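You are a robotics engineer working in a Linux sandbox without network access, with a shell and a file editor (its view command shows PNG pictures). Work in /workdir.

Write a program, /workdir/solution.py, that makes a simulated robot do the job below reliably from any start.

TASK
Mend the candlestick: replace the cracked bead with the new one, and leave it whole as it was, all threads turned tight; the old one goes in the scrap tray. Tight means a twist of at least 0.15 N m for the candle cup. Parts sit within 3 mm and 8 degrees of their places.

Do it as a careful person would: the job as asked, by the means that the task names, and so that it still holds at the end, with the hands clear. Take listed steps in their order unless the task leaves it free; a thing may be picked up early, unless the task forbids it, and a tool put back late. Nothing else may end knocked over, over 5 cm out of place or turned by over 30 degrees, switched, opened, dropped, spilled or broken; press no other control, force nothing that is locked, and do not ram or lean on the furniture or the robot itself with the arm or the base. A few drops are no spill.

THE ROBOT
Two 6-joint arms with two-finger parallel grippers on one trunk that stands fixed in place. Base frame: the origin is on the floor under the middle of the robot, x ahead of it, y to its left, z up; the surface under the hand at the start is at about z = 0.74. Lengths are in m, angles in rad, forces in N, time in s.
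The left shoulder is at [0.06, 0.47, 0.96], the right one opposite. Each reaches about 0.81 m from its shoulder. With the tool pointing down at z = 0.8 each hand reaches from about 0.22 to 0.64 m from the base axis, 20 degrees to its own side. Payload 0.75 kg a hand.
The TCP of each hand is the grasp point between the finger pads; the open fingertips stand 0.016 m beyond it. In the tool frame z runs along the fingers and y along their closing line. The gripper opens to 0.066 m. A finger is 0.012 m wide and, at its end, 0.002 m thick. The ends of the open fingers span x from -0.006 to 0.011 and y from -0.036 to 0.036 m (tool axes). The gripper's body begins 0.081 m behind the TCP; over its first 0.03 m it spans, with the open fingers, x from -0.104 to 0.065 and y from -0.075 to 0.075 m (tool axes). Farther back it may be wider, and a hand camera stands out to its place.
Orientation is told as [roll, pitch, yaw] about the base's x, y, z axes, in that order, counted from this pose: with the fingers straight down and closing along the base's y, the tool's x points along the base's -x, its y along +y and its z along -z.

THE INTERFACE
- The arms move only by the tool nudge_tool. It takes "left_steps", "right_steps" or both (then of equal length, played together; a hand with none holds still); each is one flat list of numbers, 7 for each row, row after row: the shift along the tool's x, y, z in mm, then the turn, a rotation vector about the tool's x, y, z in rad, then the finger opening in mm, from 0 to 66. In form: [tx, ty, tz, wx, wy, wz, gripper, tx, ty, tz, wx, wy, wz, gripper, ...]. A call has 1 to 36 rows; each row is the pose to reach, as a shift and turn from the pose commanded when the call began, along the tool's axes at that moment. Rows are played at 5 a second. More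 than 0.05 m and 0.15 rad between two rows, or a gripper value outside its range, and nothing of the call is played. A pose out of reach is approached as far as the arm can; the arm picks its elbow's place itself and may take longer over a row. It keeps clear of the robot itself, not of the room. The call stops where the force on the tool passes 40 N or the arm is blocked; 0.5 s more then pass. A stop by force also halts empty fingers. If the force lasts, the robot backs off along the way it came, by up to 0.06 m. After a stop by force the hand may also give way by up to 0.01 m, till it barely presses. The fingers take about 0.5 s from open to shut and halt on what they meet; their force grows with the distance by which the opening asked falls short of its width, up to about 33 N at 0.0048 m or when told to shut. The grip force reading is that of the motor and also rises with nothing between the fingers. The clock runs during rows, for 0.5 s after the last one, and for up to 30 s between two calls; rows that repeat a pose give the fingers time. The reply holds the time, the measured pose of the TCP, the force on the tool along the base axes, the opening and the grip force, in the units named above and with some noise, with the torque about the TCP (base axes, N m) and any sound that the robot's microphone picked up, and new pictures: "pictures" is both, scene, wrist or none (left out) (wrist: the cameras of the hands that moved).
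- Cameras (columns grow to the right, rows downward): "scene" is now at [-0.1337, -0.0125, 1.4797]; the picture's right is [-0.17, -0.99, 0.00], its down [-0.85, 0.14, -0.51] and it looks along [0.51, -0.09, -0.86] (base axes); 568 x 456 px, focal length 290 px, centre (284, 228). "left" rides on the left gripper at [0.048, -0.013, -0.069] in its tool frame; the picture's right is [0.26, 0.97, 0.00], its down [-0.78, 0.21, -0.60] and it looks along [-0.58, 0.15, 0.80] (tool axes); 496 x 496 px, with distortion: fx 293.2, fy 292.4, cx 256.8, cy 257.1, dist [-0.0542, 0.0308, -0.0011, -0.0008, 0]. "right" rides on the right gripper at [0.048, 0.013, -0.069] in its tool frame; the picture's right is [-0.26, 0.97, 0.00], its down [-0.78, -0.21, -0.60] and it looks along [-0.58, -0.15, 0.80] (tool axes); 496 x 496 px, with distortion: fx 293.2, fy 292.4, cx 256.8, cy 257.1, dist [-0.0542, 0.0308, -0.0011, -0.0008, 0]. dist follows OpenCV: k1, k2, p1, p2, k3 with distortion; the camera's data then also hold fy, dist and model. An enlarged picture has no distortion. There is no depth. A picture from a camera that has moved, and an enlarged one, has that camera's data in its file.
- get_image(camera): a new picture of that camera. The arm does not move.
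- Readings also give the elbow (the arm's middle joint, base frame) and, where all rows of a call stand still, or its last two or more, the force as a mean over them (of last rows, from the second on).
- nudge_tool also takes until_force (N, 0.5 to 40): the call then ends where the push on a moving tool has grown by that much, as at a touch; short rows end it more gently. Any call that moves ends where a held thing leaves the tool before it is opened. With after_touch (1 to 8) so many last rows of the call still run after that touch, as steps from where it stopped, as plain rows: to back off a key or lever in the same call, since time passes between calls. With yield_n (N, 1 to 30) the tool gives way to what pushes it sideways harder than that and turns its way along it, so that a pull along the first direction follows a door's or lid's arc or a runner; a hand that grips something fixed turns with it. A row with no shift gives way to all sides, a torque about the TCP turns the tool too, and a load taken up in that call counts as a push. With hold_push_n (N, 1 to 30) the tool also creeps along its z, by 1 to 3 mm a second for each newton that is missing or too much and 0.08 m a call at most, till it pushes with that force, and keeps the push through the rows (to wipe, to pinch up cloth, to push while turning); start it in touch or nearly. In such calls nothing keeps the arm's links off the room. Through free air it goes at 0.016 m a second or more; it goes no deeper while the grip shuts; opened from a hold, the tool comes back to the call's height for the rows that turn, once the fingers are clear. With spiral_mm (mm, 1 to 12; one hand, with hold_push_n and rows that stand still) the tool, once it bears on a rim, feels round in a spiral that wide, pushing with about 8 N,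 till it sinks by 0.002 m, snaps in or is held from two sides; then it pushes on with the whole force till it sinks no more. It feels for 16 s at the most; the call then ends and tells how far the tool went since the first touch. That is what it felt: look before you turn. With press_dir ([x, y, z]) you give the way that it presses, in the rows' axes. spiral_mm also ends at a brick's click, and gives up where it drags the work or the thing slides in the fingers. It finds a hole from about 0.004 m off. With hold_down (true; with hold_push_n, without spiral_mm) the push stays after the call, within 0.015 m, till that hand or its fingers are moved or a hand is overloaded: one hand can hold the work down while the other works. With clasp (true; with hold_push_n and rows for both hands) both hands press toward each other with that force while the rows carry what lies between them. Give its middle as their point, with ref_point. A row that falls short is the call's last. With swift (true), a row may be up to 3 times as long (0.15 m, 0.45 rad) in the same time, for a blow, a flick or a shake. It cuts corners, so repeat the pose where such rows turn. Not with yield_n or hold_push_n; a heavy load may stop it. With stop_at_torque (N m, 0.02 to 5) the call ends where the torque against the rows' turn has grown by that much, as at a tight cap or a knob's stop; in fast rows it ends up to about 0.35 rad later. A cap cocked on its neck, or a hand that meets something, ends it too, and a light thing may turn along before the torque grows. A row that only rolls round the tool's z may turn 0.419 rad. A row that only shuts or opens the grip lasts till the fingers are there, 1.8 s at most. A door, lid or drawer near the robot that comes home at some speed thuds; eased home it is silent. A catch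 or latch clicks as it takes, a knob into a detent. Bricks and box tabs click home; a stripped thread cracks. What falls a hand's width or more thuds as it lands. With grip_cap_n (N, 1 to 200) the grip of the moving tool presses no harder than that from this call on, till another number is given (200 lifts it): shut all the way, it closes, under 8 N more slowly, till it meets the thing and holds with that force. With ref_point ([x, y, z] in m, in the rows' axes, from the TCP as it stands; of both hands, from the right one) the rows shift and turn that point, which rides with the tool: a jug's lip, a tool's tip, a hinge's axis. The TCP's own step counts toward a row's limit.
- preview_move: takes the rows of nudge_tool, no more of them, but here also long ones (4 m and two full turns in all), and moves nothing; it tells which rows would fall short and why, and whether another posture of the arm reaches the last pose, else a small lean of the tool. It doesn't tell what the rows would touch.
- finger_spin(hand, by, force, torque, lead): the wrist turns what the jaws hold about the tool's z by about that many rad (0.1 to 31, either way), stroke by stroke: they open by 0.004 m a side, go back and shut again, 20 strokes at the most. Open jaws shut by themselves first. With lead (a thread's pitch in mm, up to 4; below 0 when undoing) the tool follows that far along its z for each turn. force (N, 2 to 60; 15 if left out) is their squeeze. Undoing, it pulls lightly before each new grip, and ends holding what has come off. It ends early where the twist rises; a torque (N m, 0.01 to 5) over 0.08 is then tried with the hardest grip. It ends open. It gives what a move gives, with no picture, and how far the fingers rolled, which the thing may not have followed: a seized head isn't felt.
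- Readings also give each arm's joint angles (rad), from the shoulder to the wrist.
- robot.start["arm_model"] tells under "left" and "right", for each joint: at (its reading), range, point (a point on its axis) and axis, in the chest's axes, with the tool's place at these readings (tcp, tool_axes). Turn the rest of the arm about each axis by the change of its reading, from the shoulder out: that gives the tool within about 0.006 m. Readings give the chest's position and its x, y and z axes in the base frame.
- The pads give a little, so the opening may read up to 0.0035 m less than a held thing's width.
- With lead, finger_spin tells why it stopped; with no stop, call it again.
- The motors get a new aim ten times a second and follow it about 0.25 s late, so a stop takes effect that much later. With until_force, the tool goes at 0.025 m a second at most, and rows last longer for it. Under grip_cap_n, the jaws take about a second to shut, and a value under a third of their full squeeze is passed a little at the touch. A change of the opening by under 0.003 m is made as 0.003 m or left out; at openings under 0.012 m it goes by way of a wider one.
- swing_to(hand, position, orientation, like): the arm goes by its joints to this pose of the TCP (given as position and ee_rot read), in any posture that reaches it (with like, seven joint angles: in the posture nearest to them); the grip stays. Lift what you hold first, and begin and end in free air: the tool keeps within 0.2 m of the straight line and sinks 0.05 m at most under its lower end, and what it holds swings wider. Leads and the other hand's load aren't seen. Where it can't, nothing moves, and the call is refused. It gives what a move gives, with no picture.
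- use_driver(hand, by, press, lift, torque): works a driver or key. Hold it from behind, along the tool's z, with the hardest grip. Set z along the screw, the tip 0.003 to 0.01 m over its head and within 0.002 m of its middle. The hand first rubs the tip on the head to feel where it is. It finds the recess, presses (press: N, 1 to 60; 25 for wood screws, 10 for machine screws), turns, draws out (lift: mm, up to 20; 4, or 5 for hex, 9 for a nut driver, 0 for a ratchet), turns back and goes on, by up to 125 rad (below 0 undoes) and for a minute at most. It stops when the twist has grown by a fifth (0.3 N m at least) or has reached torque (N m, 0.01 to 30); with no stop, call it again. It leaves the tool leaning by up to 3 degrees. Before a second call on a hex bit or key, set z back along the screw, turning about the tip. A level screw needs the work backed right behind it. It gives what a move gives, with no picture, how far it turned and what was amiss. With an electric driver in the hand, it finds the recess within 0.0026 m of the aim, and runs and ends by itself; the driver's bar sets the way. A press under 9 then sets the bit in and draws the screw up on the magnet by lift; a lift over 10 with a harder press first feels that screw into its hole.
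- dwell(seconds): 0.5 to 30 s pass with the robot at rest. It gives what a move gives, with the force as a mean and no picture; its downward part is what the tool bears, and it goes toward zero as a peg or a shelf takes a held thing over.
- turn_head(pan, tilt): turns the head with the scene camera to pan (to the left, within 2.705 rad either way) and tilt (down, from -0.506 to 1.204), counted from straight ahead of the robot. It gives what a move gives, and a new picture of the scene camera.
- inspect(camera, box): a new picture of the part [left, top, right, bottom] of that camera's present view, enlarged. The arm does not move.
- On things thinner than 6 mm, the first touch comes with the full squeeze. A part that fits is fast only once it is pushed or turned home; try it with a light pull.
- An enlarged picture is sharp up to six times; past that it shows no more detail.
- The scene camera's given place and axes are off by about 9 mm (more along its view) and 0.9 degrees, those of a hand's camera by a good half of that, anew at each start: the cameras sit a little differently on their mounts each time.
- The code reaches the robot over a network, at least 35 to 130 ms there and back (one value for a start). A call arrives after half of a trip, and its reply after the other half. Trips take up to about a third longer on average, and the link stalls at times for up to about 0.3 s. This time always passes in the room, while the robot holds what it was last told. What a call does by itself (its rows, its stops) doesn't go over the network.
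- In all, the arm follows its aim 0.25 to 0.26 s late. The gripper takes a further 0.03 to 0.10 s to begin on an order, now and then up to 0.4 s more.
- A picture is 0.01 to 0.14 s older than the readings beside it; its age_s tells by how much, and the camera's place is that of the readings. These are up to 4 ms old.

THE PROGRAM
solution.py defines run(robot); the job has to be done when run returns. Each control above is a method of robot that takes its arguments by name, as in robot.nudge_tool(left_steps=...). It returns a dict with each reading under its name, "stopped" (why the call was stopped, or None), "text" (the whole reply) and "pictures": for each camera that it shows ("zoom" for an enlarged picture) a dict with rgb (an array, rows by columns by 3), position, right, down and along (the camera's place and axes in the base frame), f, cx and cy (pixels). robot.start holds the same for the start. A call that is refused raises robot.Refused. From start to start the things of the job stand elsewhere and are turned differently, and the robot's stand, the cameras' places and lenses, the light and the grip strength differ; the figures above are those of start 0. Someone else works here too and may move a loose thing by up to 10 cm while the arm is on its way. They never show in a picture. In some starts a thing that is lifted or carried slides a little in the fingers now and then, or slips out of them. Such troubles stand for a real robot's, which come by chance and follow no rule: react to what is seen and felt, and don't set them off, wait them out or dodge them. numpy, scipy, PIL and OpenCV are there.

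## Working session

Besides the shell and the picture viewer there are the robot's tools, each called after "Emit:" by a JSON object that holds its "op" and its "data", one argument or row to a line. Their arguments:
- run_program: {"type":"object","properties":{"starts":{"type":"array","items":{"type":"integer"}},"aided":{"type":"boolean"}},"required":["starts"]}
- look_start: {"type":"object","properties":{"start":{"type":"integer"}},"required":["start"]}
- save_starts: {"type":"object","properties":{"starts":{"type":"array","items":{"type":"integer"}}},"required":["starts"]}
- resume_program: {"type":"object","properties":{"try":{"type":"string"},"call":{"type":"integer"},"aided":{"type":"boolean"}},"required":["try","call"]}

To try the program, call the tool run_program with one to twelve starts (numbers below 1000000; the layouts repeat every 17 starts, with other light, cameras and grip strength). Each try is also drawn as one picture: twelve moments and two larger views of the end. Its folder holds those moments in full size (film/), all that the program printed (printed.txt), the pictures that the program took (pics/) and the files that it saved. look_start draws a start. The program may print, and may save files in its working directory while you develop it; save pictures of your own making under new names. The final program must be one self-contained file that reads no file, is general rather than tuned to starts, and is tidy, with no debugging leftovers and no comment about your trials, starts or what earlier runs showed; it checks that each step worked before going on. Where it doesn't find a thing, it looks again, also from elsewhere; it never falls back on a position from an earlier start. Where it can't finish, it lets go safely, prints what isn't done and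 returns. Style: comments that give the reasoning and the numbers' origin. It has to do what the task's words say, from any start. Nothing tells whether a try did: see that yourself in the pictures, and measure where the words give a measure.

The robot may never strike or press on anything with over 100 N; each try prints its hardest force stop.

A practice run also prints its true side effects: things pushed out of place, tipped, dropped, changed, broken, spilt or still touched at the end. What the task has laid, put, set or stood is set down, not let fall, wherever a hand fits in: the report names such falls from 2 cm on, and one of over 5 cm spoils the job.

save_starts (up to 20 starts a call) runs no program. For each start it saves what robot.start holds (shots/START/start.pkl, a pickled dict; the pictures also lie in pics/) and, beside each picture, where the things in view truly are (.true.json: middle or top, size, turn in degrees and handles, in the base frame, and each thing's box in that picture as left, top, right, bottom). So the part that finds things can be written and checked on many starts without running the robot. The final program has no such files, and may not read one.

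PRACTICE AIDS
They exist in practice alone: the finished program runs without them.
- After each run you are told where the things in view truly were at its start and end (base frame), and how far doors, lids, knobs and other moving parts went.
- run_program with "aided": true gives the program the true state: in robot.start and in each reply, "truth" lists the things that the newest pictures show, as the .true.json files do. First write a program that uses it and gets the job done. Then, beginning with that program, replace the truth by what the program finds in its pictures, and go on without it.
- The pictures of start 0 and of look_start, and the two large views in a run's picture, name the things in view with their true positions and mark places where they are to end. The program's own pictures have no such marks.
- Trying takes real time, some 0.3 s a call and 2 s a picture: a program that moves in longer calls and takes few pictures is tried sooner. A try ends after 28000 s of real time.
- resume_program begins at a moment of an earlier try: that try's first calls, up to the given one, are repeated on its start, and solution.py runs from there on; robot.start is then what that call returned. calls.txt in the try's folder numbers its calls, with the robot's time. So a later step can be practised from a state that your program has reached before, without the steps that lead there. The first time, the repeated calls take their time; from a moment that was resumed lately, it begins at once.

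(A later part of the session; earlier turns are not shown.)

```bash
cd /workdir && cat src/e_parts.py src/f_scene.py src/dev.py
```

```text
TONES = np.array([[1 / 3, 1, 0.5], [1 / 3, -1, 0.5], [1 / 3, 0, -1]], np.float32)   # lightness, redness, yellowness


def tones(rgb):
    """Tones on a log scale, so that colours and edges count alike in light and shade."""
    return np.log(rgb + 12) @ TONES


class Shape:
    """A turned part: its profile (radius and height in mm, round the section) and what shows of it."""
    AROUND = 48

    def __init__(self, profile, creases, weights, fits_colour):
        self.corners = np.array(profile, float) / 1000
        self.creases = [profile.index(corner) for corner in creases]
        self.weights = np.array(weights, np.float32)        # of the three tones, for its edges
        self.fits_colour = fits_colour
        self.radius, self.height = self.corners.max(0)
        self.sides = np.roll(self.corners, -1, 0) - self.corners
        self.facing = self.sides[:, ::-1] * [1, -1] / np.linalg.norm(self.sides, axis=1)[:, None]
        self.section = np.zeros((int(self.height * 5000) + 3, int(self.radius * 5000) + 3), np.uint8)
        cv2.fillPoly(self.section, [np.round(self.corners * 5000).astype(np.int32) + [0, 1]], 1)

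    def rule(self, profile):
        # on a linear scale, where blur leaves an edge in its place
        light = profile[:, profile.shape[1] // 2].mean(-1)[:, None] + 12
        return np.linalg.norm(rise(profile @ TONES * self.weights), axis=-1) / light, True, 0.08

    def holds(self, points):
        """Which of these points lie in the material."""
        rows = np.clip(np.round(points[..., 2] * 5000) + 1, 0, self.section.shape[0] - 1).astype(int)
        columns = np.minimum(np.round(np.hypot(points[..., 0], points[..., 1]) * 5000), self.section.shape[1] - 1)
        return self.section[rows, columns.astype(int)] > 0

    def in_sight(self, points, normals, eye):
        rays = (eye - points) / np.linalg.norm(eye - points, axis=1)[:, None]
        steps = np.arange(0.0008, 2 * self.radius + self.height, 0.0008)[:, None, None]
        return ~self.holds(points + 0.0004 * normals + steps * rays).any(0)

    def outline(self, eye):
        """Silhouette and creases as seen from the eye: points, tangents and outward directions."""
        parts = []
        _, _, out = circle(1.0, 0.0, self.AROUND)
        front = np.outer(self.facing[:, 0], out @ eye) + \
            (self.facing[:, 1] * eye[2] - (self.facing * self.corners).sum(1))[:, None] > 0
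        for k, (radius, z) in enumerate(self.corners):
            convex = self.sides[k - 1] @ self.facing[k] > 0
            shows = (front[k - 1] | front[k]) if k in self.creases else (front[k - 1] != front[k]) & convex
            if radius > 0:
                points, tangents, _ = circle(radius, z, self.AROUND)
                normal = unit(self.facing[k - 1] + self.facing[k])
                shows = shows & (np.arange(self.AROUND) % (1 if radius > 0.006 else 2) == 0)
                parts.append([column[shows] for column in (points, tangents, normal[0] * out + normal[1] * UP)])
        # a cone's silhouette is a pair of straight lines, where its surface runs along the line of sight
        for corner, side, (outward, upward) in zip(self.corners, self.sides, self.facing):
            cosine = (outward * corner[0] + upward * (corner[1] - eye[2])) / (outward * np.hypot(*eye[:2]) + 1e-12)
            if outward > 0 and abs(cosine) < 1:
                sight = unit(eye - corner[1] * UP)
                count = int(np.ceil(np.linalg.norm(side) * np.hypot(*sight[:2]) / 0.002))
                places = corner + np.outer((np.arange(count) + 0.5) / count, side)
                for angle in np.arctan2(eye[1], eye[0]) + np.arccos(cosine) * np.array([-1, 1]):
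                    axes = np.array([[np.cos(angle), np.sin(angle), 0.0], UP])
                    parts.append([places @ axes, np.tile(unit(side) @ axes, (count, 1)),
                                  np.tile([outward, upward] @ axes, (count, 1))])
        points, tangents, normals = joined(parts)
        keep = self.in_sight(points, normals, eye)
        return points[keep], tangents[keep], normals[keep]

    def surface(self, eye):
        """Points of the surface that face the eye."""
        _, _, out = circle(1.0, 0.0, 16)
        middles = self.corners + self.sides / 2
        points = (middles[:, :1, None] * out + middles[:, 1:, None] * UP).reshape(-1, 3)
        normals = (self.facing[:, :1, None] * out + self.facing[:, 1:, None] * UP).reshape(-1, 3)
        keep = (((eye - points) * normals).sum(1) > 0.3 * np.linalg.norm(eye)) & self.in_sight(points, normals, eye)
        return points[keep]


def is_silver(tone):
    return -0.12 < tone[1] < 0.15 and abs(tone[2]) < 0.22


def is_gilt(tone):
    return tone[2] > 0.35 and 0 < tone[1] < 0.7 * tone[2]


def is_green(tone):
    return tone[1] < -0.35


# Profiles as measured in enlarged pictures from the side and from above. Holes are drawn blind,
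# since their far ends make no clear edge. The foot comes with its stem, lower collar and rod.
CUP = Shape([(3, 0), (9, 0), (9, 7.5), (13.5, 12.5), (13.5, 34), (15, 37), (15, 38), (11, 38), (11, 18.5),
             (0, 18.5), (0, 12), (3, 12)], [(15, 38), (11, 38)], (1, 2, 2), is_silver)
PAN = Shape([(3.6, 0), (10, 0), (24, 2), (28, 4.5), (28, 11), (26.8, 11), (26.3, 5), (13, 3), (12, 4), (4.5, 4),
             (3.6, 3.2), (3.6, 1), (0, 1), (0, 0.5), (3.6, 0.5)], [(12, 4), (4.5, 4)], (1, 2, 2), is_silver)
COLLAR = Shape([(3.6, 0), (7.5, 0), (13.1, 2), (13.1, 7), (7.5, 9), (4.5, 9), (3.6, 8.2), (3.6, 5), (0, 5), (0, 4),
                (3.6, 4)], [(3.6, 8.2)], (0.4, 2, 2), is_gilt)
BEAD = Shape([(3.6, 0.8), (4.5, 0), (11, 0), (13.2, 1.2), (14.2, 3), (15.1, 5.5), (15.8, 9.5), (16, 13), (15.8, 16.5),
              (15.1, 20.5), (14.2, 23), (13.2, 24.8), (11, 26), (4.5, 26), (3.6, 25.2), (3.6, 14), (0, 14), (0, 12),
              (3.6, 12)], [(3.6, 0.8), (3.6, 25.2)], (0.4, 2, 1), is_green)
FOOT = Shape([(0, 0), (42, 0), (42, 3), (38.1, 6), (19, 13), (13, 21), (13, 24), (11.5, 24), (11.5, 54), (13.1, 56),
              (13.1, 61), (7.5, 63), (3, 63), (3, 112), (2.1, 113), (0, 113)], [(38.1, 6)], (1, 2, 2), is_silver)


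class Sighting:
    """Seeks one shape in one picture. Poses are in the frame in which the camera's pose is given."""

    def __init__(self, view, camera, shape):
        self.view, self.camera, self.shape = view, camera, shape
        # for each pixel, how clearly an edge runs there and which way, as twice its normal's angle
        gy, gx = np.gradient(cv2.GaussianBlur(tones(view.rgb) * shape.weights, (0, 0), 1.0), axis=(0, 1))
        xx, yy, xy = (gx * gx).sum(-1), (gy * gy).sum(-1), (gx * gy).sum(-1)
        self.field = cv2.GaussianBlur(np.dstack([xx - yy, 2 * xy]) / (xx + yy + 0.03 ** 2)[..., None], (0, 0), 1.0)

    def pixel_size(self, point):
        return np.linalg.norm(point - self.camera[:3, 3]) / self.view.focal[0]

    def slide(self, T, axes, half):
        """The best score (1 is perfect) and pose within half of T along these two axes."""
        camera = inverse(T) @ self.camera
        outline = self.shape.outline(camera[:3, 3])
        _, normals = self.view.normals(camera, *outline)
        wanted = np.c_[normals[:, 0] ** 2 - normals[:, 1] ** 2, 2 * normals[:, 0] * normals[:, 1]]
        steps = np.linspace(-half, half, int(np.ceil(half / self.pixel_size(T[:3, 3]))) + 1)
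        shifts = np.stack(np.meshgrid(steps, steps), -1).reshape(-1, 2) @ axes
        pixels = self.view.project(apply(T, outline[0]) + shifts[:, None], self.camera)
        scores = (np.nan_to_num(self.view.colours(pixels, self.field)) * wanted).sum(-1).mean(1)
        return scores.max(), shifted(T, shifts[scores.argmax()])

    def refine(self, T, spread):
        """The pose fitted to the edges, and the share of the outline that met one.

        spread is how far it may be off: along its own three axes, and tilted about its x and y.
        """
        middle = frame(np.eye(3), self.shape.height / 2 * UP)

        def pose(x):
            return T @ middle @ frame(turn([x[3], x[4], 0.0]), x[:3]) @ inverse(middle)

        # a long reach finds a tilt, a short one keeps to the right one of two close edges
        fits = [fit_edges(self.view, self.shape.outline, lambda x: inverse(pose(x)) @ self.camera, np.zeros(5),
                          np.diag(spread) ** 2, reaches, self.shape.rule) for reaches in ((3, 3, 3), (7, 4, 3))]
        x, _, met = max(fits, key=lambda fit: fit[2].mean())
        return pose(x), met.mean()

    def convinces(self, T, met):
        """Whether the shape is there. Score and share add up to 1.2 or more for a real part, and under 1 by chance."""
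        points = apply(T, self.shape.surface(apply(inverse(T), self.camera[:3, 3])))
        colours = self.view.colours(self.view.project(points, self.camera)[None])[0]
        colours = colours[~np.isnan(colours[:, 0])]
        return len(colours) > 0 and self.shape.fits_colour(np.median(tones(colours), 0)) \
            and self.slide(T, np.eye(3)[:2], 0.0)[0] + met > 1.05


TRAY_HALF, TRAY_FLOOR, TRAY_RIM = np.array([0.045, 0.055]), 0.004, 0.028
BOARD_TOP, BOARD_THICKNESS = 0.752, 0.012


def find_rectangle(view, kind, middle, reach, half, step):
    """The pose of a level rectangle within reach of middle, and its score (1 is perfect).

    kind is a picture that holds 1 where the colour is the rectangle's, -1 where it is that of its
    surroundings, and 0 where something hides them. A band inside and one outside the edge count.
    """
    count = int((reach + np.linalg.norm(half)) / step)
    grid = np.stack(np.meshgrid(*[np.arange(-count, count + 1) * step] * 2), -1)
    plan = np.nan_to_num(view.colours(view.project(middle + np.dstack([grid, 0 * grid[..., 0]])), kind))
    size = int((np.linalg.norm(half) + 5 * step) / step)
    local = np.stack(np.meshgrid(*[np.arange(-size, size + 1) * step] * 2), -1)
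    best = (-1.0, None)
    for yaw in np.arange(-30, 30) * np.pi / 60:
        outside = (np.abs(local @ turn(yaw * UP)[:2, :2]) - half).max(-1)
        bands = (-np.sign(outside) * (np.abs(outside) < 4 * step)).astype(np.float32)
        scores = cv2.filter2D(plan, -1, bands / np.abs(bands).sum(), borderType=cv2.BORDER_CONSTANT)
        if scores.max() > best[0]:
            best = scores.max(), frame(turn(yaw * UP), middle + np.r_[grid.reshape(-1, 2)[scores.argmax()], 0])
    return best[1], best[0]


def board_in(view):
    """The board's rough pose, as a dark green rectangle on wood, or None."""
    kind = np.clip((0.08 - warmth(cv2.GaussianBlur(view.rgb, (0, 0), 0.7))) / 0.14, -1, 1)
    pose, score = find_rectangle(view, kind, np.array([0.45, 0.0, BOARD_TOP]), 0.4, BOARD_HALF, 0.006)
    return pose if score > 0.35 else None


def fit_board(view, board, free):
    """Lay the board's outline on a picture of the head camera and set the view's pose to suit.

    The camera's given pose is off by about 9 mm and 0.9 degrees. With free, the board may move
    too, and so gets its place. Returns the board's pose, or None if it isn't seen.
    """
    def board_at(x):
        return board @ frame(turn(x[2] * UP), [x[0], x[1], 0.0])

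    def camera_at(x):
        return inverse(board_at(x)) @ view.given @ frame(turn(x[6:]), x[3:6])

    spread = np.r_[np.array([0.02, 0.02, 0.05]) * (1 if free else 1e-3), [0.012] * 3, [0.016] * 3]
    x, _, met = fit_edges(view, board_outline, camera_at, np.zeros(9), np.diag(spread) ** 2,
                          (30, 20, 10, 5, 3), wood_to_board)
    if met.sum() < 80:
        return None
    view.pose = board_at(x) @ camera_at(x)
    return board_at(x)


def tray_in(view, middle, reach):
    """The pose of the red tray's underside, or None. Its red outline is mostly that of its rim."""
    warm, light = warmth(cv2.GaussianBlur(view.rgb, (0, 0), 1.0)), view.rgb.mean(-1)
    kind = (warm > 0.65).astype(np.float32) - ((warm < 0.5) & (light > 45))
    pose, score = find_rectangle(view, kind, middle + 0.85 * TRAY_RIM * UP, reach, TRAY_HALF + 0.003, 0.003)
    return shifted(pose, -0.85 * TRAY_RIM * UP) if score > 0.45 else None

import pickle, sys
np.set_printoptions(precision=4, suppress=True, linewidth=170)
_LOG = open('log.txt', 'w')
def log(*a, **k): print(*a, **k, file=_LOG); _LOG.flush()
SHOTS = []
def keep(tag, view, hand=None, **more):
    d = dict(view.__dict__); d['rgb'] = view.rgb.astype(np.uint8)
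    SHOTS.append(dict(tag=tag, view=d, tool=None if hand is None else hand.pose(), gap=None if hand is None else hand.gap(), **more))
    return view
def dump(**more): pickle.dump((SHOTS, more), open('d.pkl', 'wb'))
def show(hand, tag=''):
    r = hand.link.now; h = hand.side; T = hand.pose()
    log(tag,'t',r['t'],'true',np.round(T[:3,3]*1000,1),'F',r[h+'_contact_force'],'T',r[h+'_wrist_torque'],'gap',r[h+'_finger_gap'],'gf',r[h+'_grasp_force'],'stop',r['stopped'])
    ex=[l for l in r['text'].split('\n') if not l.startswith(('t:','left_','right_','chest','head pan')) and 'joints allow' not in l]
    if ex: log('    ',ex)
def truth(r, names=None):
    T={}; s=''
    for t in r.get('truth') or []:
        T.setdefault(t['name'],t)
        if names and any(n in t['name'] for n in names) and 'centre' in t: s+=f" | {t['name'].split()[-1]} {t.get('centre')} y{t.get('yaw')} t{t.get('tilt')}"
    if names: log('      T',s)
    return T
def state_save(name, **objs): pickle.dump({k: {a: b for a, b in (o.__dict__ if hasattr(o,'__dict__') else {'v': o}).items()} for k, o in objs.items()}, open(name, 'wb'))
def devsetup(robot):
    link=Link(robot); R=Hand(link,'right'); L=Hand(link,'left')
    C=np.array(truth(robot.start)['candlestick foot']['centre'])*[1,1,0]+[0,0,0.752]; board=frame(np.eye(3),C)
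    for H,sg in ((L,1),(R,-1)):
        H.swing(tool_pose([0.33,0.40*sg,0.95],0)); H.grip(48); log('fingers',H.find_fingers(),H.calibration.x[13:16])
    head=np.arctan2(*(C-R.chain.shoulder)[1::-1]); fw=np.array([np.cos(head),np.sin(head),0])
    for d,z,yaw,lean in ((0.10,0.23,0,0),(0.05,0.20,1.0,0),(0.05,0.20,-1.2,0),(0.08,0.17,0,0.3)):
        R.move(tool_pose(C-d*fw+z*UP,head+yaw,lean)); v=R.look(board); log(v.sees_board,R.calibration.last)
    return link,R,L,C,board,head,fw

# ---- checkpoints for resume_program
import base64, zlib
CALLS=[0]
_call=Link.call
def _counted(self, control, **a):
    CALLS[0]+=1
    return _call(self, control, **a)
Link.call=_counted
def _strip(o):
    d={k:v for k,v in o.__dict__.items() if k not in ('link','robot')}
    return d
def hand_state(H):
    d=dict(aim=H.aim,opening=H.opening,band=H.band,band_cov=H.band_cov,nominal=H.nominal,x=H.calibration.x,cov=H.calibration.cov,chain=H.chain.__dict__)
    if hasattr(H,'lens'): d['lens']=dict(H.lens.__dict__,rgb=np.zeros((496,1,1),np.uint8))
    return d
def checkpoint(name,R,L,**more):
    s=dict(R=hand_state(R),L=hand_state(L),more=more,call=CALLS[0])
    open(f'ck_{name}.txt','w').write(base64.b64encode(zlib.compress(pickle.dumps(s))).decode())
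    log('CHECKPOINT',name,CALLS[0])
def restore(robot,blob):
    s=pickle.loads(zlib.decompress(base64.b64decode(blob))); link=Link(robot); out=[]; CALLS[0]=s['call']
    for side,d in (('right',s['R']),('left',s['L'])):
        H=Hand.__new__(Hand); H.link=link; H.side=side; H.chain=Chain.__new__(Chain); H.chain.__dict__=d['chain']
        H.calibration=Calibration(H.chain); H.calibration.x=d['x']; H.calibration.cov=d['cov']
        for k in ('aim','opening','band','band_cov','nominal'): setattr(H,k,d[k])
        if 'lens' in d: H.lens=View.__new__(View); H.lens.__dict__=d['lens']
        out.append(H)
    return link,out[0],out[1],s['more']
```

```bash
cd /workdir && cat src/g_bench.py
```

```text
ROD, LOOSE, TRAY, HELD, LOST = "on the rod", "on the bench", "in the tray", "held", "lost"
ROD_TIP = 0.113         # above the board
FINGERTIP = 0.016       # beyond the TCP
PAD_MIDDLE, PAD_HALF = 0.003, 0.0055        # the pads' middle line lies this far along the tool's x


class Part:
    """A part of the candlestick, and where it is."""

    def __init__(self, name, shape, width, seat, tips, depth):
        self.name, self.shape, self.width = name, shape, width
        self.seat = seat            # height of its underside above the board when it is on the rod
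        self.tips = tips            # the fingertips stay this far above its underside,
        self.depth = depth          # and reach this far past the point that they squeeze
        self.opening = min(66.0, 1000 * width + 15)
        self.place, self.pose = ROD, None       # its origin is in its underside, z along its axis

    def grasp(self, lean):
        """Its pose in tool axes when it stands upright and is taken with this lean."""
        height = self.tips + self.depth * np.cos(lean) + PAD_HALF * abs(np.sin(lean))
        return inverse(tool_pose(height * UP, 0.0, lean) @ frame(np.eye(3), [-PAD_MIDDLE, 0, self.depth - FINGERTIP]))

    def middle(self):
        return apply(self.pose, self.shape.height / 2 * UP)


@functools.lru_cache
def gripper_points(opening):
    """Points on the fingers, the underside of the gripper's body and the camera, in tool axes."""
    def sheet(x_from, x_to, y_from, y_to, z, step):
        xs, ys = (np.linspace(a, b, int((b - a) / step) + 2) for a, b in ((x_from, x_to), (y_from, y_to)))
        return [(x, y, z) for x in xs for y in ys]

    points = sheet(-104, 65, -75, 75, -81, 6) + sheet(30, 70, -35, 35, -60, 6)
    for back in range(0, 97, 6):    # a finger widens toward the body as its edges do in the pictures
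        for x, y, z in sheet(-2 - back / 3, 9 + back / 6, back / 12, 2 + 0.42 * back, 16 - back, 6):
            points += [(x, opening / 2 + y, z), (x, -opening / 2 - y, z)]
    return np.array(points) / 1000


class Block:
    """Something in the way: an upright block with rounded corners, solid from its top down."""

    def __init__(self, pose, top, radius=0.0, half=(0.0, 0.0)):
        self.pose, self.top, self.radius, self.half = pose, top, radius, np.array(half)

    def across(self, points):
        """How far these points lie outside it, seen from above."""
        beyond = np.abs((points - self.pose[:3, 3]) @ self.pose[:3, :2]) - self.half
        return np.linalg.norm(np.maximum(beyond, 0), axis=-1) + np.minimum(beyond.max(-1), 0) - self.radius

    def gap(self, points):
        across, above = self.across(points), points[:, 2] - self.top
        return (np.hypot(np.maximum(across, 0), np.maximum(above, 0)) + np.minimum(np.maximum(across, above), 0)).min()


def upright(point):
    return frame(np.eye(3), point)


class Bench:
    """What stands where, as last seen, and how a hand gets about among it."""

    def __init__(self):
        self.board = self.tray = self.foot = None
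        # widths as the fingers read them; seats as measured in pictures from the side
        self.cup = Part("candle cup", CUP, 0.027, 0.102, 0.016, 0.010)
        self.pan = Part("drip pan", PAN, 0.056, 0.098, 0.002, 0.0055)
        self.collar = Part("upper collar", COLLAR, 0.0265, 0.089, 0.002, 0.0025)
        self.old_bead = Part("cracked bead", BEAD, 0.032, 0.063, 0.004, 0.009)
        self.new_bead = Part("new bead", BEAD, 0.032, 0.063, 0.004, 0.009)
        self.parts = [self.cup, self.pan, self.collar, self.old_bead, self.new_bead]
        self.steadying = []         # blocks for the hand that holds the foot

    def on_axis(self, height):
        return self.foot[:3, 3] + height * UP

    def floors(self):
        """The surfaces that things stand on: table, board and the tray's floor."""
        return [Block(self.board, BOARD_TOP - BOARD_THICKNESS, half=(2.0, 2.0)),
                Block(self.board, BOARD_TOP, half=BOARD_HALF), Block(self.tray, BOARD_TOP + TRAY_FLOOR, half=TRAY_HALF)]

    def levels(self, point, within=0.0):
        """The heights at which something may stand within this distance of the point."""
        heights = []
        for floor in self.floors():
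            outside = floor.across(point)
            if outside <= within:
                heights = [floor.top] + (heights if outside > -within else [])
        return heights

    def blocks(self, but=None):
        """Everything that stands on those surfaces, and the robot's own deck."""
        blocks = [Block(self.foot, BOARD_TOP + top, radius) for radius, top in
                  ((RING_RADIUS, 0.007), (0.03, 0.014), (0.014, 0.063), (0.003, ROD_TIP))]
        for part in self.parts:
            if part is not but and part.place in (ROD, LOOSE, TRAY):
                tilt = np.hypot(*part.pose[:2, 2])
                radius = np.hypot(part.shape.radius, tilt * part.shape.height / 2)
                top = part.middle()[2] + abs(part.pose[2, 2]) * part.shape.height / 2 + tilt * part.shape.radius
                blocks.append(Block(upright(part.middle()), top, radius))
        for x, y in ((1, 0), (-1, 0), (0, 1), (0, -1)):
            wall = self.tray @ upright([x * TRAY_HALF[0], y * TRAY_HALF[1], 0])
            blocks.append(Block(wall, BOARD_TOP + TRAY_RIM, 0.003, TRAY_HALF * [abs(y), abs(x)]))
        blocks.append(Block(self.board @ upright([0.044, 0.141, 0]), BOARD_TOP + 0.01, 0.005))   # the board's steel pin
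        blocks.append(Block(np.eye(4), 0.836, half=(0.18, 0.6)))
        return blocks + self.steadying

    def crowding(self, tool, opening, part=None):
        """0 if the gripper has 2 cm to spare around it at this pose, and infinite if it touches something."""
        points = apply(tool, gripper_points(opening))
        gaps = np.array([block.gap(points) for block in self.blocks(but=part)])
        if min(gaps.min(), *(floor.gap(points) for floor in self.floors())) < 0.0005:
            return np.inf
        return (np.maximum(1 - gaps / 0.02, 0) ** 2).sum()

    def rise(self, part, point):
        """How far the hand goes up from a part at this point, so that either passes over the other or the rod."""
        if point[2] > BOARD_TOP + 0.04:
            return max(BOARD_TOP + ROD_TIP - point[2], part.shape.height - part.tips) + 0.012
        return max(part.shape.height, TRAY_RIM) + 0.012

    def stance(self, hand, part, held, point):
        """The best pose of the hand with the part standing at this point, after its cost."""
        best = (np.inf, None)
        for twist in sorted(np.arange(-2.4, 2.5, 0.3), key=abs):
            cost = 0.15 * abs(twist)
            tool = frame(turn((hand.heading(point) + twist) * UP), point) @ inverse(held)
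            if cost < best[0]:
                cost += self.crowding(tool, part.opening, part)
            if cost < best[0]:
                cost += hand.strain(shifted(tool, self.rise(part, point) * UP))
            if cost < best[0]:
                cost += hand.strain(tool)
            if cost < best[0]:
                best = (cost, tool)
        return best

    def parking(self, hand, part, held):
        """The best pose of the hand for standing the part on a free spot of the board, after its cost.

        The spots lie on the robot's side of the rod, where the right hand reaches them well.
        """
        blocks, spots, best = self.blocks(but=part), [], (np.inf, None)
        for x in np.arange(part.shape.radius + 0.012 - BOARD_HALF[0], 0.04, 0.02):
            for y in np.arange(part.shape.radius + 0.012 - BOARD_HALF[1], 0.15, 0.02):
                point = apply(self.board, [x, y, 0])
                gaps = np.array([block.across(point) for block in blocks]) - part.shape.radius
                if gaps.min() > 0.015:
                    far = np.linalg.norm(point - apply(self.board, [-0.07, -0.12, 0]))
                    spots.append((3 * far + (np.maximum(1 - gaps / 0.045, 0) ** 2).sum(), tuple(point)))
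        for cost, point in sorted(spots):
            if cost < best[0]:
                more, tool = self.stance(hand, part, held, np.array(point))
                if cost + more < best[0]:
                    best = (cost + more, tool)
        return best

    def target(self, hand, part, held, place):
        """The best pose of the hand for leaving the part at this place, after its cost."""
        if place == LOOSE:
            return self.parking(hand, part, held)
        point = self.on_axis(part.seat) if place == ROD else self.tray[:3, 3] + TRAY_FLOOR * UP
        return self.stance(hand, part, held, point)

    def travel(self, hand, goal):
        """Take the hand to this pose by the lowest way that keeps 15 mm from everything."""
        points = gripper_points(max(hand.opening, round(1000 * hand.gap())))
        if hand.part is not None:
            rims = [circle(hand.part.shape.radius, z, 16)[0] for z in (0.0, hand.part.shape.height)]
            points = np.vstack([points, apply(hand.held, np.vstack(rims))])
        blocks = self.blocks() + self.floors()

        def gaps(tool):
            moved = apply(tool, points)
            return np.array([block.gap(moved) for block in blocks])

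        def raised(tool, height, pull):
            """Far out, the arm gains height only by drawing in."""
            lift = max(height - tool[2, 3], 0.0)
            return shifted(tool, lift * (UP - pull * turn(hand.heading(tool[:3, 3]) * UP)[:, 0]))

        start = hand.pose()
        least = np.minimum(np.minimum(gaps(start), gaps(goal)) - 0.002, 0.015)
        for height in min(start[2, 3], goal[2, 3]) + np.arange(0, 0.26, 0.02):
            for pull in (0.0, 0.4, 0.8):
                way = [raised(start, height, pull), raised(goal, height, pull), goal]
                line = hand.line(way, 0.015)
                if all((gaps(pose) >= least).all() for pose in line) and hand.route(line) is not None:
                    return hand.move(*way)
        raise Setback(f"the {hand.side} hand finds no free way")

    def spot(self, view, part, middle, radius):
        """The pose of a part that stands within radius of middle in this picture, or None."""
        sighting, found = Sighting(view, view.pose, part.shape), []
        half = min(radius, 16 * sighting.pixel_size(middle))
        count = int(np.ceil((radius - half) / (2 * half)))
        for x, y in itertools.product(2 * half * np.arange(-count, count + 1), repeat=2):
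            for level in self.levels(middle + [x, y, 0], half + 0.005):
                point = np.r_[middle[:2] + [x, y], level]
                if np.hypot(x, y) < radius + half and view.shows(point + part.shape.height / 2 * UP, 16):
                    found.append(sighting.slide(upright(point), np.eye(3)[:2], half))
        for _, pose in sorted(found, key=lambda match: -match[0])[:6]:
            pose, met = sighting.refine(pose, [0.003, 0.003, 0.0005, 0.005, 0.005])
            stands = min(abs(level - pose[2, 3]) for level in self.levels(pose[:3, 3], 0.005)) < 0.003
            if stands and sighting.convinces(pose, met) and not self.mistaken(view, part, pose):
                return upright(pose[:3, 3])
        return None

    def mistaken(self, view, part, pose):
        """Whether the other bead or the lower collar lies on the line of sight to this pose."""
        twins = [other.middle() for other in self.parts
                 if other is not part and other.shape is part.shape and other.place in (ROD, LOOSE, TRAY)]
        if part is self.collar:
            twins.append(self.on_axis(0.0585))
        eye = view.pose[:3, 3]
        sight = unit(apply(pose, part.shape.height / 2 * UP) - eye)
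        return any(np.linalg.norm(np.cross(twin - eye, sight)) < 0.8 * part.shape.radius for twin in twins)

    def see_foot(self, view):
        """Update the foot's place within its ring. Returns how far it is lifted, or None if it isn't seen."""
        sighting = Sighting(view, view.pose, FOOT)
        pose, met = sighting.refine(self.foot, [0.001, 0.001, 0.0003, 0.002, 0.002])
        if met < 0.25:      # the pan and cup hide over half of its outline
            return None
        self.foot = upright(np.r_[pose[:2, 3], BOARD_TOP])
        return 0.0

    def see_on_rod(self, view, part, height):
        """The pose of a part that is on the rod at about this height, or None."""
        sighting = Sighting(view, view.pose, part.shape)
        _, pose = sighting.slide(upright(self.on_axis(height)), np.eye(3)[:2], 0.003)
        pose, met = sighting.refine(pose, [0.001, 0.001, 0.001, 0.005, 0.005])
        return upright(pose[:3, 3]) if sighting.convinces(pose, met) else None
```

```bash
cd /workdir && cat src/h_job.py
```

```text
PITCH = 0.001           # of the cup's thread, which is four turns long
CUP_FREE = 0.106        # the cup's underside when it rests on top of its thread
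CUP_GRIP = 0.032        # the TCP above that underside while the cup is turned
CARRY_FORCE, SPIN_FORCE, FULL_FORCE = 15, 10, 200


class Job:
    """The steps of the repair."""

    def __init__(self, robot):
        self.link, self.bench = Link(robot), Bench()
        self.right, self.left = Hand(self.link, "right"), Hand(self.link, "left")
        self.busy = None        # the hand that is over the board

    # Looking about

    def overview(self):
        """An enlarged picture of the board from the head camera, or None. The hands have to be aside."""
        bench = self.bench
        view = self.link.picture("scene")
        board = board_in(view) if bench.board is None else bench.board
        if board is None:
            return None
        corners = view.project(apply(board, [[x, y, 0] for x in (-0.2, 0.2) for y in (-0.33, 0.33)]))
        view = self.link.picture("scene", np.clip([corners.min(0), corners.max(0)], 0, view.rgb.shape[1::-1]).ravel())
        board = fit_board(view, board, free=bench.board is None)
        if board is None:
            return None
        if bench.board is None:
            bench.board = board
        return view

    def survey(self):
        """Find board, tray and new bead. The board's pose as seen here is the frame for all that follows."""
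        bench = self.bench
        for hand in (self.left, self.right):
            hand.swing(hand.aside)
            hand.grip(48)
        for pan, tilt in ((-0.05, 0.85), (-0.3, 0.95), (0.3, 0.95), (0.0, 0.65)):
            self.link.call("turn_head", pan=pan, tilt=tilt)
            view = self.overview()
            if view is not None:
                bench.tray = tray_in(view, bench.board[:3, 3], 0.33)
                if bench.tray is not None:
                    break
        else:
            raise Trouble("the board with the scrap tray isn't to be seen")
        bench.foot = upright(bench.board[:3, 3])
        for part in bench.parts:
            part.pose = upright(bench.on_axis(part.seat))
        bench.new_bead.place = LOST
        self.note(bench.new_bead, bench.spot(view, bench.new_bead, bench.board[:3, 3], 0.33))

    def note(self, part, pose):
        """Record where a part was seen standing, if it was."""
        if pose is not None:
            part.pose = pose
            part.place = TRAY if self.bench.floors()[2].across(part.middle()) < 0 else LOOSE
        return pose is not None

    def look(self, hand):
        """A picture from the hand. Loose parts that someone has moved are followed as far as it shows them."""
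        bench, view = self.bench, hand.look(self.bench.board)
        for part in bench.parts:
            part.seen = False
            if part.place in (LOOSE, TRAY) and view.shows(part.middle(), 100):
                part.seen = any(self.note(part, bench.spot(view, part, part.pose[:3, 3], radius))
                                for radius in (0.008, 0.11))
        return view

    def use(self, hand):
        """Only one hand works over the board at a time; the other waits aside."""
        if self.busy not in (None, hand):
            self.bench.travel(self.busy, self.busy.aside)
        self.busy = hand

    def viewpoint(self, hand, point, twist, lean, height):
        """Go to the nearest pose at this height from which the hand's camera faces the point."""
        yaw = hand.heading(point) + twist
        for back in np.arange(0.06, 0.4, 0.02):
            goal = tool_pose(np.r_[point[:2], BOARD_TOP + height] - back * turn(yaw * UP)[:, 0], yaw, lean)
            if hand.strain(goal) < 0.3 and self.bench.crowding(goal, hand.opening) == 0:
                self.bench.travel(hand, goal)
                return True
        return False

    def calibrate(self, hand):
        """Look at the ring from several sides, until the hand's true pose is known."""
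        self.use(hand)
        seen = 0
        for twist, lean, height in ((0, 0, 0.24), (0.7, 0, 0.21), (-0.7, 0, 0.21), (0, 0.3, 0.19),
                                    (0.35, 0.15, 0.27), (-0.35, 0.3, 0.23), (1.0, 0.3, 0.2), (-1.0, 0.15, 0.25)):
            if self.viewpoint(hand, self.bench.foot[:3, 3], twist, lean, height):
                seen += hand.look(self.bench.board).sees_board
            if seen >= 4 and hand.fingers_seen:
                return
        raise Trouble(f"the {hand.side} hand's camera doesn't make out the board and its fingers")

    def search(self, part):
        """Look for a lost part: from above where it was, with the head camera, then along the board."""
        bench = self.bench
        last = part.pose[:3, 3]
        hand = self.busy or self.right
        self.use(hand)
        if self.viewpoint(hand, last, 0.0, 0.0, 0.17):
            view = hand.look(bench.board)
            height = CUP_FREE if part is bench.cup else part.seat
            pose = bench.see_on_rod(view, part, height) if self.belongs_on_rod(part) else None
            if pose is not None:
                part.place, part.pose = ROD, pose
                return
            if self.note(part, bench.spot(view, part, last, 0.15)):
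                return
        self.use(None)
        view = self.overview()
        if view is not None and self.note(part, bench.spot(view, part, bench.board[:3, 3], 0.4)):
            return
        for hand, y in ((self.right, -0.2), (self.right, -0.05), (self.left, 0.05), (self.left, 0.2)):
            self.use(hand)
            for x, twist in ((-0.1, 0.5), (0.1, -0.5)):
                point = apply(bench.board, [x, y, 0])
                if self.viewpoint(hand, point, twist, 0.0, 0.2):
                    if self.note(part, bench.spot(hand.look(bench.board), part, point, 0.2)):
                        return
        raise Trouble(f"the {part.name} isn't to be found")

    def belongs_on_rod(self, part):
        """Whether the rod carries just what goes under this part."""
        return len([other for other in self.bench.parts if other.place == ROD]) == \
            len({other.seat for other in self.bench.parts if other.seat < part.seat})

    # Moving one part

    def bring(self, part, place):
        """Get a part to its place, whatever happens to it on the way."""
        setbacks = []
        while part.place != place:
            try:
                if part.place == LOST:
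                    self.search(part)
                elif part.place == HELD:
                    self.put(self.busy, part, place)
                else:
                    self.pick(*self.plan(part, place), part)
            except Setback as setback:
                setbacks.append(setback)
                self.recover()
                if len(setbacks) >= 10:
                    raise Trouble(f"the {part.name} doesn't get {place}: {setback}")

    def recover(self):
        """After a setback: see whether the part is still held, and get the hand into free air."""
        hand = self.busy
        if hand is None:
            return
        part = hand.part
        if part is not None and not self.holds(hand, part):
            part.place, part.pose, hand.part = LOST, hand.pose() @ hand.held, None
            hand.grip(part.opening)
        now = hand.pose()
        near_rod = np.linalg.norm((now[:3, 3] - self.bench.foot[:3, 3])[:2]) < 0.03
        for lift in np.arange(BOARD_TOP + (0.16 if near_rod else 0.07) - now[2, 3], 0.002, -0.005):
            if hand.route(hand.line([shifted(now, lift * UP)], 0.01)) is not None:
                hand.move(shifted(now, lift * UP), stride=0.006, free=False)
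                break
        if not hand.aim_is_known:
            hand.swing(hand.aim)

    def holds(self, hand, part):
        """The pads give by up to 3.5 mm."""
        return part.width - 0.005 < hand.gap() < part.width + 0.003

    def plan(self, part, place):
        """The hand and grasp for taking the part to its place, else to a spot on the way."""
        for stop in (place, LOOSE):
            best = (np.inf,)
            for hand, bias in ((self.right, 0.0), (self.left, 0.3)):
                for lean in (0.0, 0.1, 0.2, 0.3, 0.4, 0.5, 0.6, -0.15, -0.3):
                    held, cost = part.grasp(lean), bias + 2 * abs(lean)
                    if cost < best[0]:
                        more, tool = self.bench.stance(hand, part, held, part.pose[:3, 3])
                        cost += more
                    if cost < best[0]:
                        cost += self.bench.target(hand, part, held, stop)[0]
                    if cost < best[0]:
                        best = (cost, hand, held, tool)
            if best[0] < np.inf:
                return best[1:]
        raise Trouble(f"no hand gets at the {part.name}")

    def sight(self, hand, part):
        """Look at a part that is about to be taken. Returns how far it is from where it was thought to be."""
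        before = part.pose[:3, 3]
        view = self.look(hand)
        if part.place == ROD:
            self.bench.see_foot(view)
            pose = self.bench.see_on_rod(view, part, before[2] - BOARD_TOP)
            part.seen = pose is not None
            if part.seen:
                part.pose = pose
        if not part.seen:
            part.place = LOST
            raise Setback("it isn't where it was")
        if np.linalg.norm(part.pose[:3, 3] - before) > 0.006:
            raise Setback("it has been moved")
        return part.pose[:3, 3] - before

    def pick(self, hand, held, tool, part):
        bench = self.bench
        self.use(hand)
        hand.opening = part.opening
        rise = bench.rise(part, part.pose[:3, 3]) * UP
        bench.travel(hand, shifted(tool, rise))
        tool = shifted(tool, self.sight(hand, part))
        hand.settle(shifted(tool, rise), 0.0015, 0.004)
        hand.settle(tool, 0.0008, 0.001, stride=0.008)
        tool = shifted(tool, self.sight(hand, part))
        across, up, _ = hand.miss(tool)
        if across > 0.0015 or abs(up) > 0.0015:
            hand.settle(tool, 0.0008, 0.001)
        hand.grip(0, CARRY_FORCE)
        # the fingers have drawn the part into their middle
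        hand.part, part.place = part, HELD
        hand.held = inverse(hand.pose()) @ tool @ held
        hand.held[1, 3] = held[1, 3]
        if not self.holds(hand, part):
            raise Setback("the fingers have missed it")
        hand.move(shifted(hand.pose(), rise), stride=0.005, free=False)

    def see_held(self, hand):
        """Look how the part sits in the fingers now: it may have slid or swivelled between the pads."""
        part, view = hand.part, self.look(hand)
        if not self.holds(hand, part):
            raise Setback("it has slipped out")
        sighting = Sighting(view, view.mount, part.shape)
        middle = upright(part.shape.height / 2 * UP)
        matches = []
        for swivel in (0.0, 0.15, -0.15, 0.3, -0.3, 0.5, -0.5):
            swivelled = hand.held @ middle @ frame(turn([0, swivel, 0]), np.zeros(3)) @ inverse(middle)
            score, pose = sighting.slide(swivelled, np.eye(3)[[0, 2]], 0.01)
            matches.append((score - 0.1 * abs(swivel), pose))
        pose, met = sighting.refine(max(matches, key=lambda match: match[0])[1], [0.002, 0.001, 0.002, 0.03, 0.1])
        if apart(pose, hand.held)[1] < 0.07:    # no more than the fit's own scatter
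            centre = apply(pose, middle[:3, 3])
            pose = frame(hand.held[:3, :3], centre - hand.held[:3, :3] @ middle[:3, 3])
            pose, met = sighting.refine(pose, [0.001, 0.001, 0.001, 0.002, 0.002])
        if sighting.convinces(pose, met):
            hand.held = pose
        return view

    def put(self, hand, part, place):
        self.see_held(hand)
        for stop in (place, LOOSE):
            tool = self.bench.target(hand, part, hand.held, stop)[1]
            if tool is not None:
                goal = tool @ hand.held
                return self.thread(hand, part, goal) if stop == ROD else self.set_down(hand, part, goal)
        raise Trouble(f"there is no room to put the {part.name} down")

    def let_go(self, hand, part, goal):
        """Open the fingers, and rise to see that the part stands at its goal."""
        part.pose, hand.part = upright((hand.pose() @ hand.held)[:3, 3]), None
        part.pose[2, 3] = goal[2, 3]
        hand.grip(part.opening)
        hand.move(shifted(hand.pose(), self.bench.rise(part, goal[:3, 3]) * UP), stride=0.01)
        self.sight(hand, part)

    def set_down(self, hand, part, goal):
        bench = self.bench
        bench.travel(hand, shifted(goal, bench.rise(part, goal[:3, 3]) * UP) @ inverse(hand.held))
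        view = self.see_held(hand)
        if bench.floors()[2].across(goal[:3, 3]) < 0:
            tray = tray_in(view, bench.tray[:3, 3], 0.11)
            if tray is not None and apart(tray, bench.tray)[0] > 0.015:
                bench.tray = tray
                raise Setback("the tray has been moved")
        if min(block.across(goal[:3, 3]) for block in bench.blocks()) < part.shape.radius + 0.008:
            raise Setback("something has been put on its spot")
        hand.settle(shifted(goal, 0.005 * UP) @ inverse(hand.held), 0.002, 0.0015, stride=0.008)
        self.see_held(hand)
        # the soft arm ends a small way down about 1.5 mm short
        hand.move(shifted(goal, -0.0015 * UP) @ inverse(hand.held), stride=0.002, free=False)
        self.note(part, goal)
        self.let_go(hand, part, goal)

    def thread(self, hand, part, goal):
        """Lower a part over the rod. Its chamfered hole catches the rod's tip from 2.5 mm off."""
        bench = self.bench
        seat = CUP_FREE if part is bench.cup else part.seat

        def tool(height):
            return frame(goal[:3, :3], bench.on_axis(height)) @ inverse(hand.held)

        bench.travel(hand, tool(ROD_TIP + 0.012))
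        if bench.see_foot(self.see_held(hand)) is None:
            raise Setback("the foot isn't to be seen")
        hand.settle(tool(ROD_TIP + 0.004), 0.0005, 0.0015, stride=0.004)
        for height, stride in ((max(seat - 0.001, ROD_TIP - 0.01), 0.002), (seat - 0.0015, 0.004)):
            hand.move(tool(height), stride=stride, free=False)
            self.see_held(hand)
            pose = hand.pose() @ hand.held
            off = pose[:3, 3] - bench.on_axis(max(height, seat))
            if off[2] > 0.004 or np.hypot(off[0], off[1]) > 0.003 or pose[2, 2] < np.cos(0.15):
                raise Setback("it doesn't go down over the rod")
        part.place = ROD
        self.let_go(hand, part, upright(bench.on_axis(seat)))

    # The cup's thread

    def steady_foot(self, newtons):
        """Press the shut left fingertips on the foot's dome: loose, the foot would turn at 0.12 N m."""
        bench, hand = self.bench, self.left
        self.use(hand)
        for twist in (0.7, 0.5, 0.9, 0.3, 1.1):
            yaw = hand.heading(bench.foot[:3, 3]) + twist

            def tips_at(radius, height):
                # far over and on its side, the gripper leaves the cup free for the other hand
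                slant = tool_pose(bench.on_axis(height) - radius * turn(yaw * UP)[:, 0], yaw, 0.85)
                return slant @ frame(turn(np.pi / 2 * UP), np.zeros(3)) @ upright([-PAD_MIDDLE, 0, -FINGERTIP])

            way = [tips_at(0.11, 0.12), tips_at(0.07, 0.06), tips_at(0.034, 0.022)]
            if all(hand.strain(pose) + bench.crowding(pose, 0) < np.inf for pose in way):
                break
        else:
            raise Trouble("the left hand doesn't get at the foot")
        hand.opening = 0
        bench.travel(hand, way[0])
        hand.move(way[1])
        bench.see_foot(hand.look(bench.board))
        hand.settle(tips_at(0.034, 0.022), 0.001, 0.002)
        bench.see_foot(hand.look(bench.board))
        # the dome is 13 mm high there, as the fingertips feel it
        hand.move(tips_at(0.034, 0.009), stride=0.002, free=False)
        hand.press(tips_at(0.034, 0.009), newtons)
        self.way_back, self.busy = way[::-1], None
        points = apply(hand.pose(), gripper_points(0))
        bench.steadying = [Block(upright(point), point[2], 0.01) for point in points[::25]]

    def release_foot(self):
        self.use(None)
        self.bench.steadying, self.busy = [], self.left
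        self.left.move(*self.way_back, stride=0.01, free=False)
        self.left.opening = 48

    def plan_strokes(self):
        """The lean, and the turn to either side, that give the longest strokes round the cup.

        Where the arm doesn't reach the cup from straight above, it leans and sweeps a cone.
        """
        hand, options = self.right, []
        for lean in (0.0, 0.1, 0.2, 0.3, 0.4):
            sweep = 0.0
            while sweep < 2.35 and all(hand.strain(self.at_cup(height, side * (sweep + 0.2), lean)) < 0.8
                                       for side in (-1, 1) for height in (0.102, 0.14)):
                sweep += 0.2
            options.append((sweep - 2 * lean, lean, sweep))
        _, self.lean, self.sweep = max(options)
        if self.sweep < 0.3:
            raise Trouble("the right hand doesn't get round the cup")

    def at_cup(self, height, twist, lean=None):
        point = self.bench.on_axis(height + CUP_GRIP)
        return tool_pose(point, self.right.heading(point) + twist, self.lean if lean is None else lean)

    def reach_round_cup(self, twist):
        """Bring the open right fingers round the cup, looking at it from the strokes' ends first."""
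        bench, hand = self.bench, self.right
        self.use(hand)
        hand.opening = bench.cup.opening
        self.plan_strokes()
        for side in (-1, 0, 1):
            bench.travel(hand, self.at_cup(0.14, side * twist * self.sweep))
            self.sight(hand, bench.cup)
        hand.settle(self.at_cup(0.14, twist * self.sweep), 0.0015, 0.004)

    def grip_cup(self, twist, force):
        hand, cup = self.right, self.bench.cup
        hand.settle(self.at_cup(cup.pose[2, 3] - BOARD_TOP, twist), 0.0007, 0.0015)
        hand.grip(0, force)
        if not self.holds(hand, cup):
            raise Setback("the fingers have missed the cup")

    def spin_cup(self, turns, force):
        """Turn the cup stroke by stroke; above 0 undoes it. The hand follows the thread's lead."""
        hand, cup = self.right, self.bench.cup
        way = np.sign(turns)
        for _ in range(int(np.ceil(abs(turns) * np.pi / self.sweep))):
            self.grip_cup(-way * self.sweep, force)
            before = cup.pose[2, 3] - BOARD_TOP
            after = np.clip(before + way * PITCH * self.sweep / np.pi, cup.seat - 0.0005, CUP_FREE)
            hand.move(self.at_cup(after - 0.0005, way * self.sweep), free=False)
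            cup.pose = upright(self.bench.on_axis(after))
            hand.grip(cup.opening)

    def leave_cup(self):
        """Rise from the cup, and return the height at which it is seen."""
        hand = self.right
        hand.grip(self.bench.cup.opening)
        hand.move(self.at_cup(0.14, hand.twist(hand.pose())), stride=0.01)
        self.sight(hand, self.bench.cup)
        return self.bench.cup.pose[2, 3] - BOARD_TOP

    def unscrew(self):
        self.steady_foot(8)
        self.reach_round_cup(-1)
        self.spin_cup(5, 20)
        self.leave_cup()
        self.release_foot()

    def wind_up(self):
        """Twist the cup in small steps with the full grip, and return the most that it has taken (N m).

        A step adds 0.1 N m at most. The wrist's own friction is 0.03 N m, and is taken off.
        """
        hand, most = self.right, 0.0
        self.grip_cup(min(self.sweep, 0.4), FULL_FORCE)
        step = frame(turn(-0.012 * hand.pose()[:3, :3].T @ UP), np.zeros(3))
        for steps in range(60):
            hand.play([hand.aim @ step] * 2)
            torques = [hand.value("wrist_torque"), self.link.call("dwell", seconds=0.5)["right_wrist_torque"]]
            most = max(most, -np.mean(torques, 0) @ hand.reading()[:3, 2] - 0.03)
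            if most > 0.23 or (steps >= 10 and most < 0.08):
                break
        hand.grip(self.bench.cup.opening)
        return most

    def tighten(self):
        self.steady_foot(8)
        self.reach_round_cup(1)
        # with a light grip the fingers slip as soon as the cup is down
        self.spin_cup(-5, SPIN_FORCE)
        for _ in range(5):
            if self.wind_up() > 0.18:
                break
            self.spin_cup(-1, SPIN_FORCE)
        else:
            raise Trouble("the cup doesn't get tight")
        self.leave_cup()
        self.release_foot()

    def mend(self):
        bench = self.bench
        self.survey()
        self.calibrate(self.right)
        self.calibrate(self.left)
        if bench.new_bead.place == LOST:
            self.search(bench.new_bead)
        self.unscrew()
        for part in (bench.cup, bench.pan, bench.collar):
            self.bring(part, LOOSE)
        self.bring(bench.old_bead, TRAY)
        for part in (bench.new_bead, bench.collar, bench.pan, bench.cup):
            self.bring(part, ROD)
        self.tighten()
        self.use(None)
```

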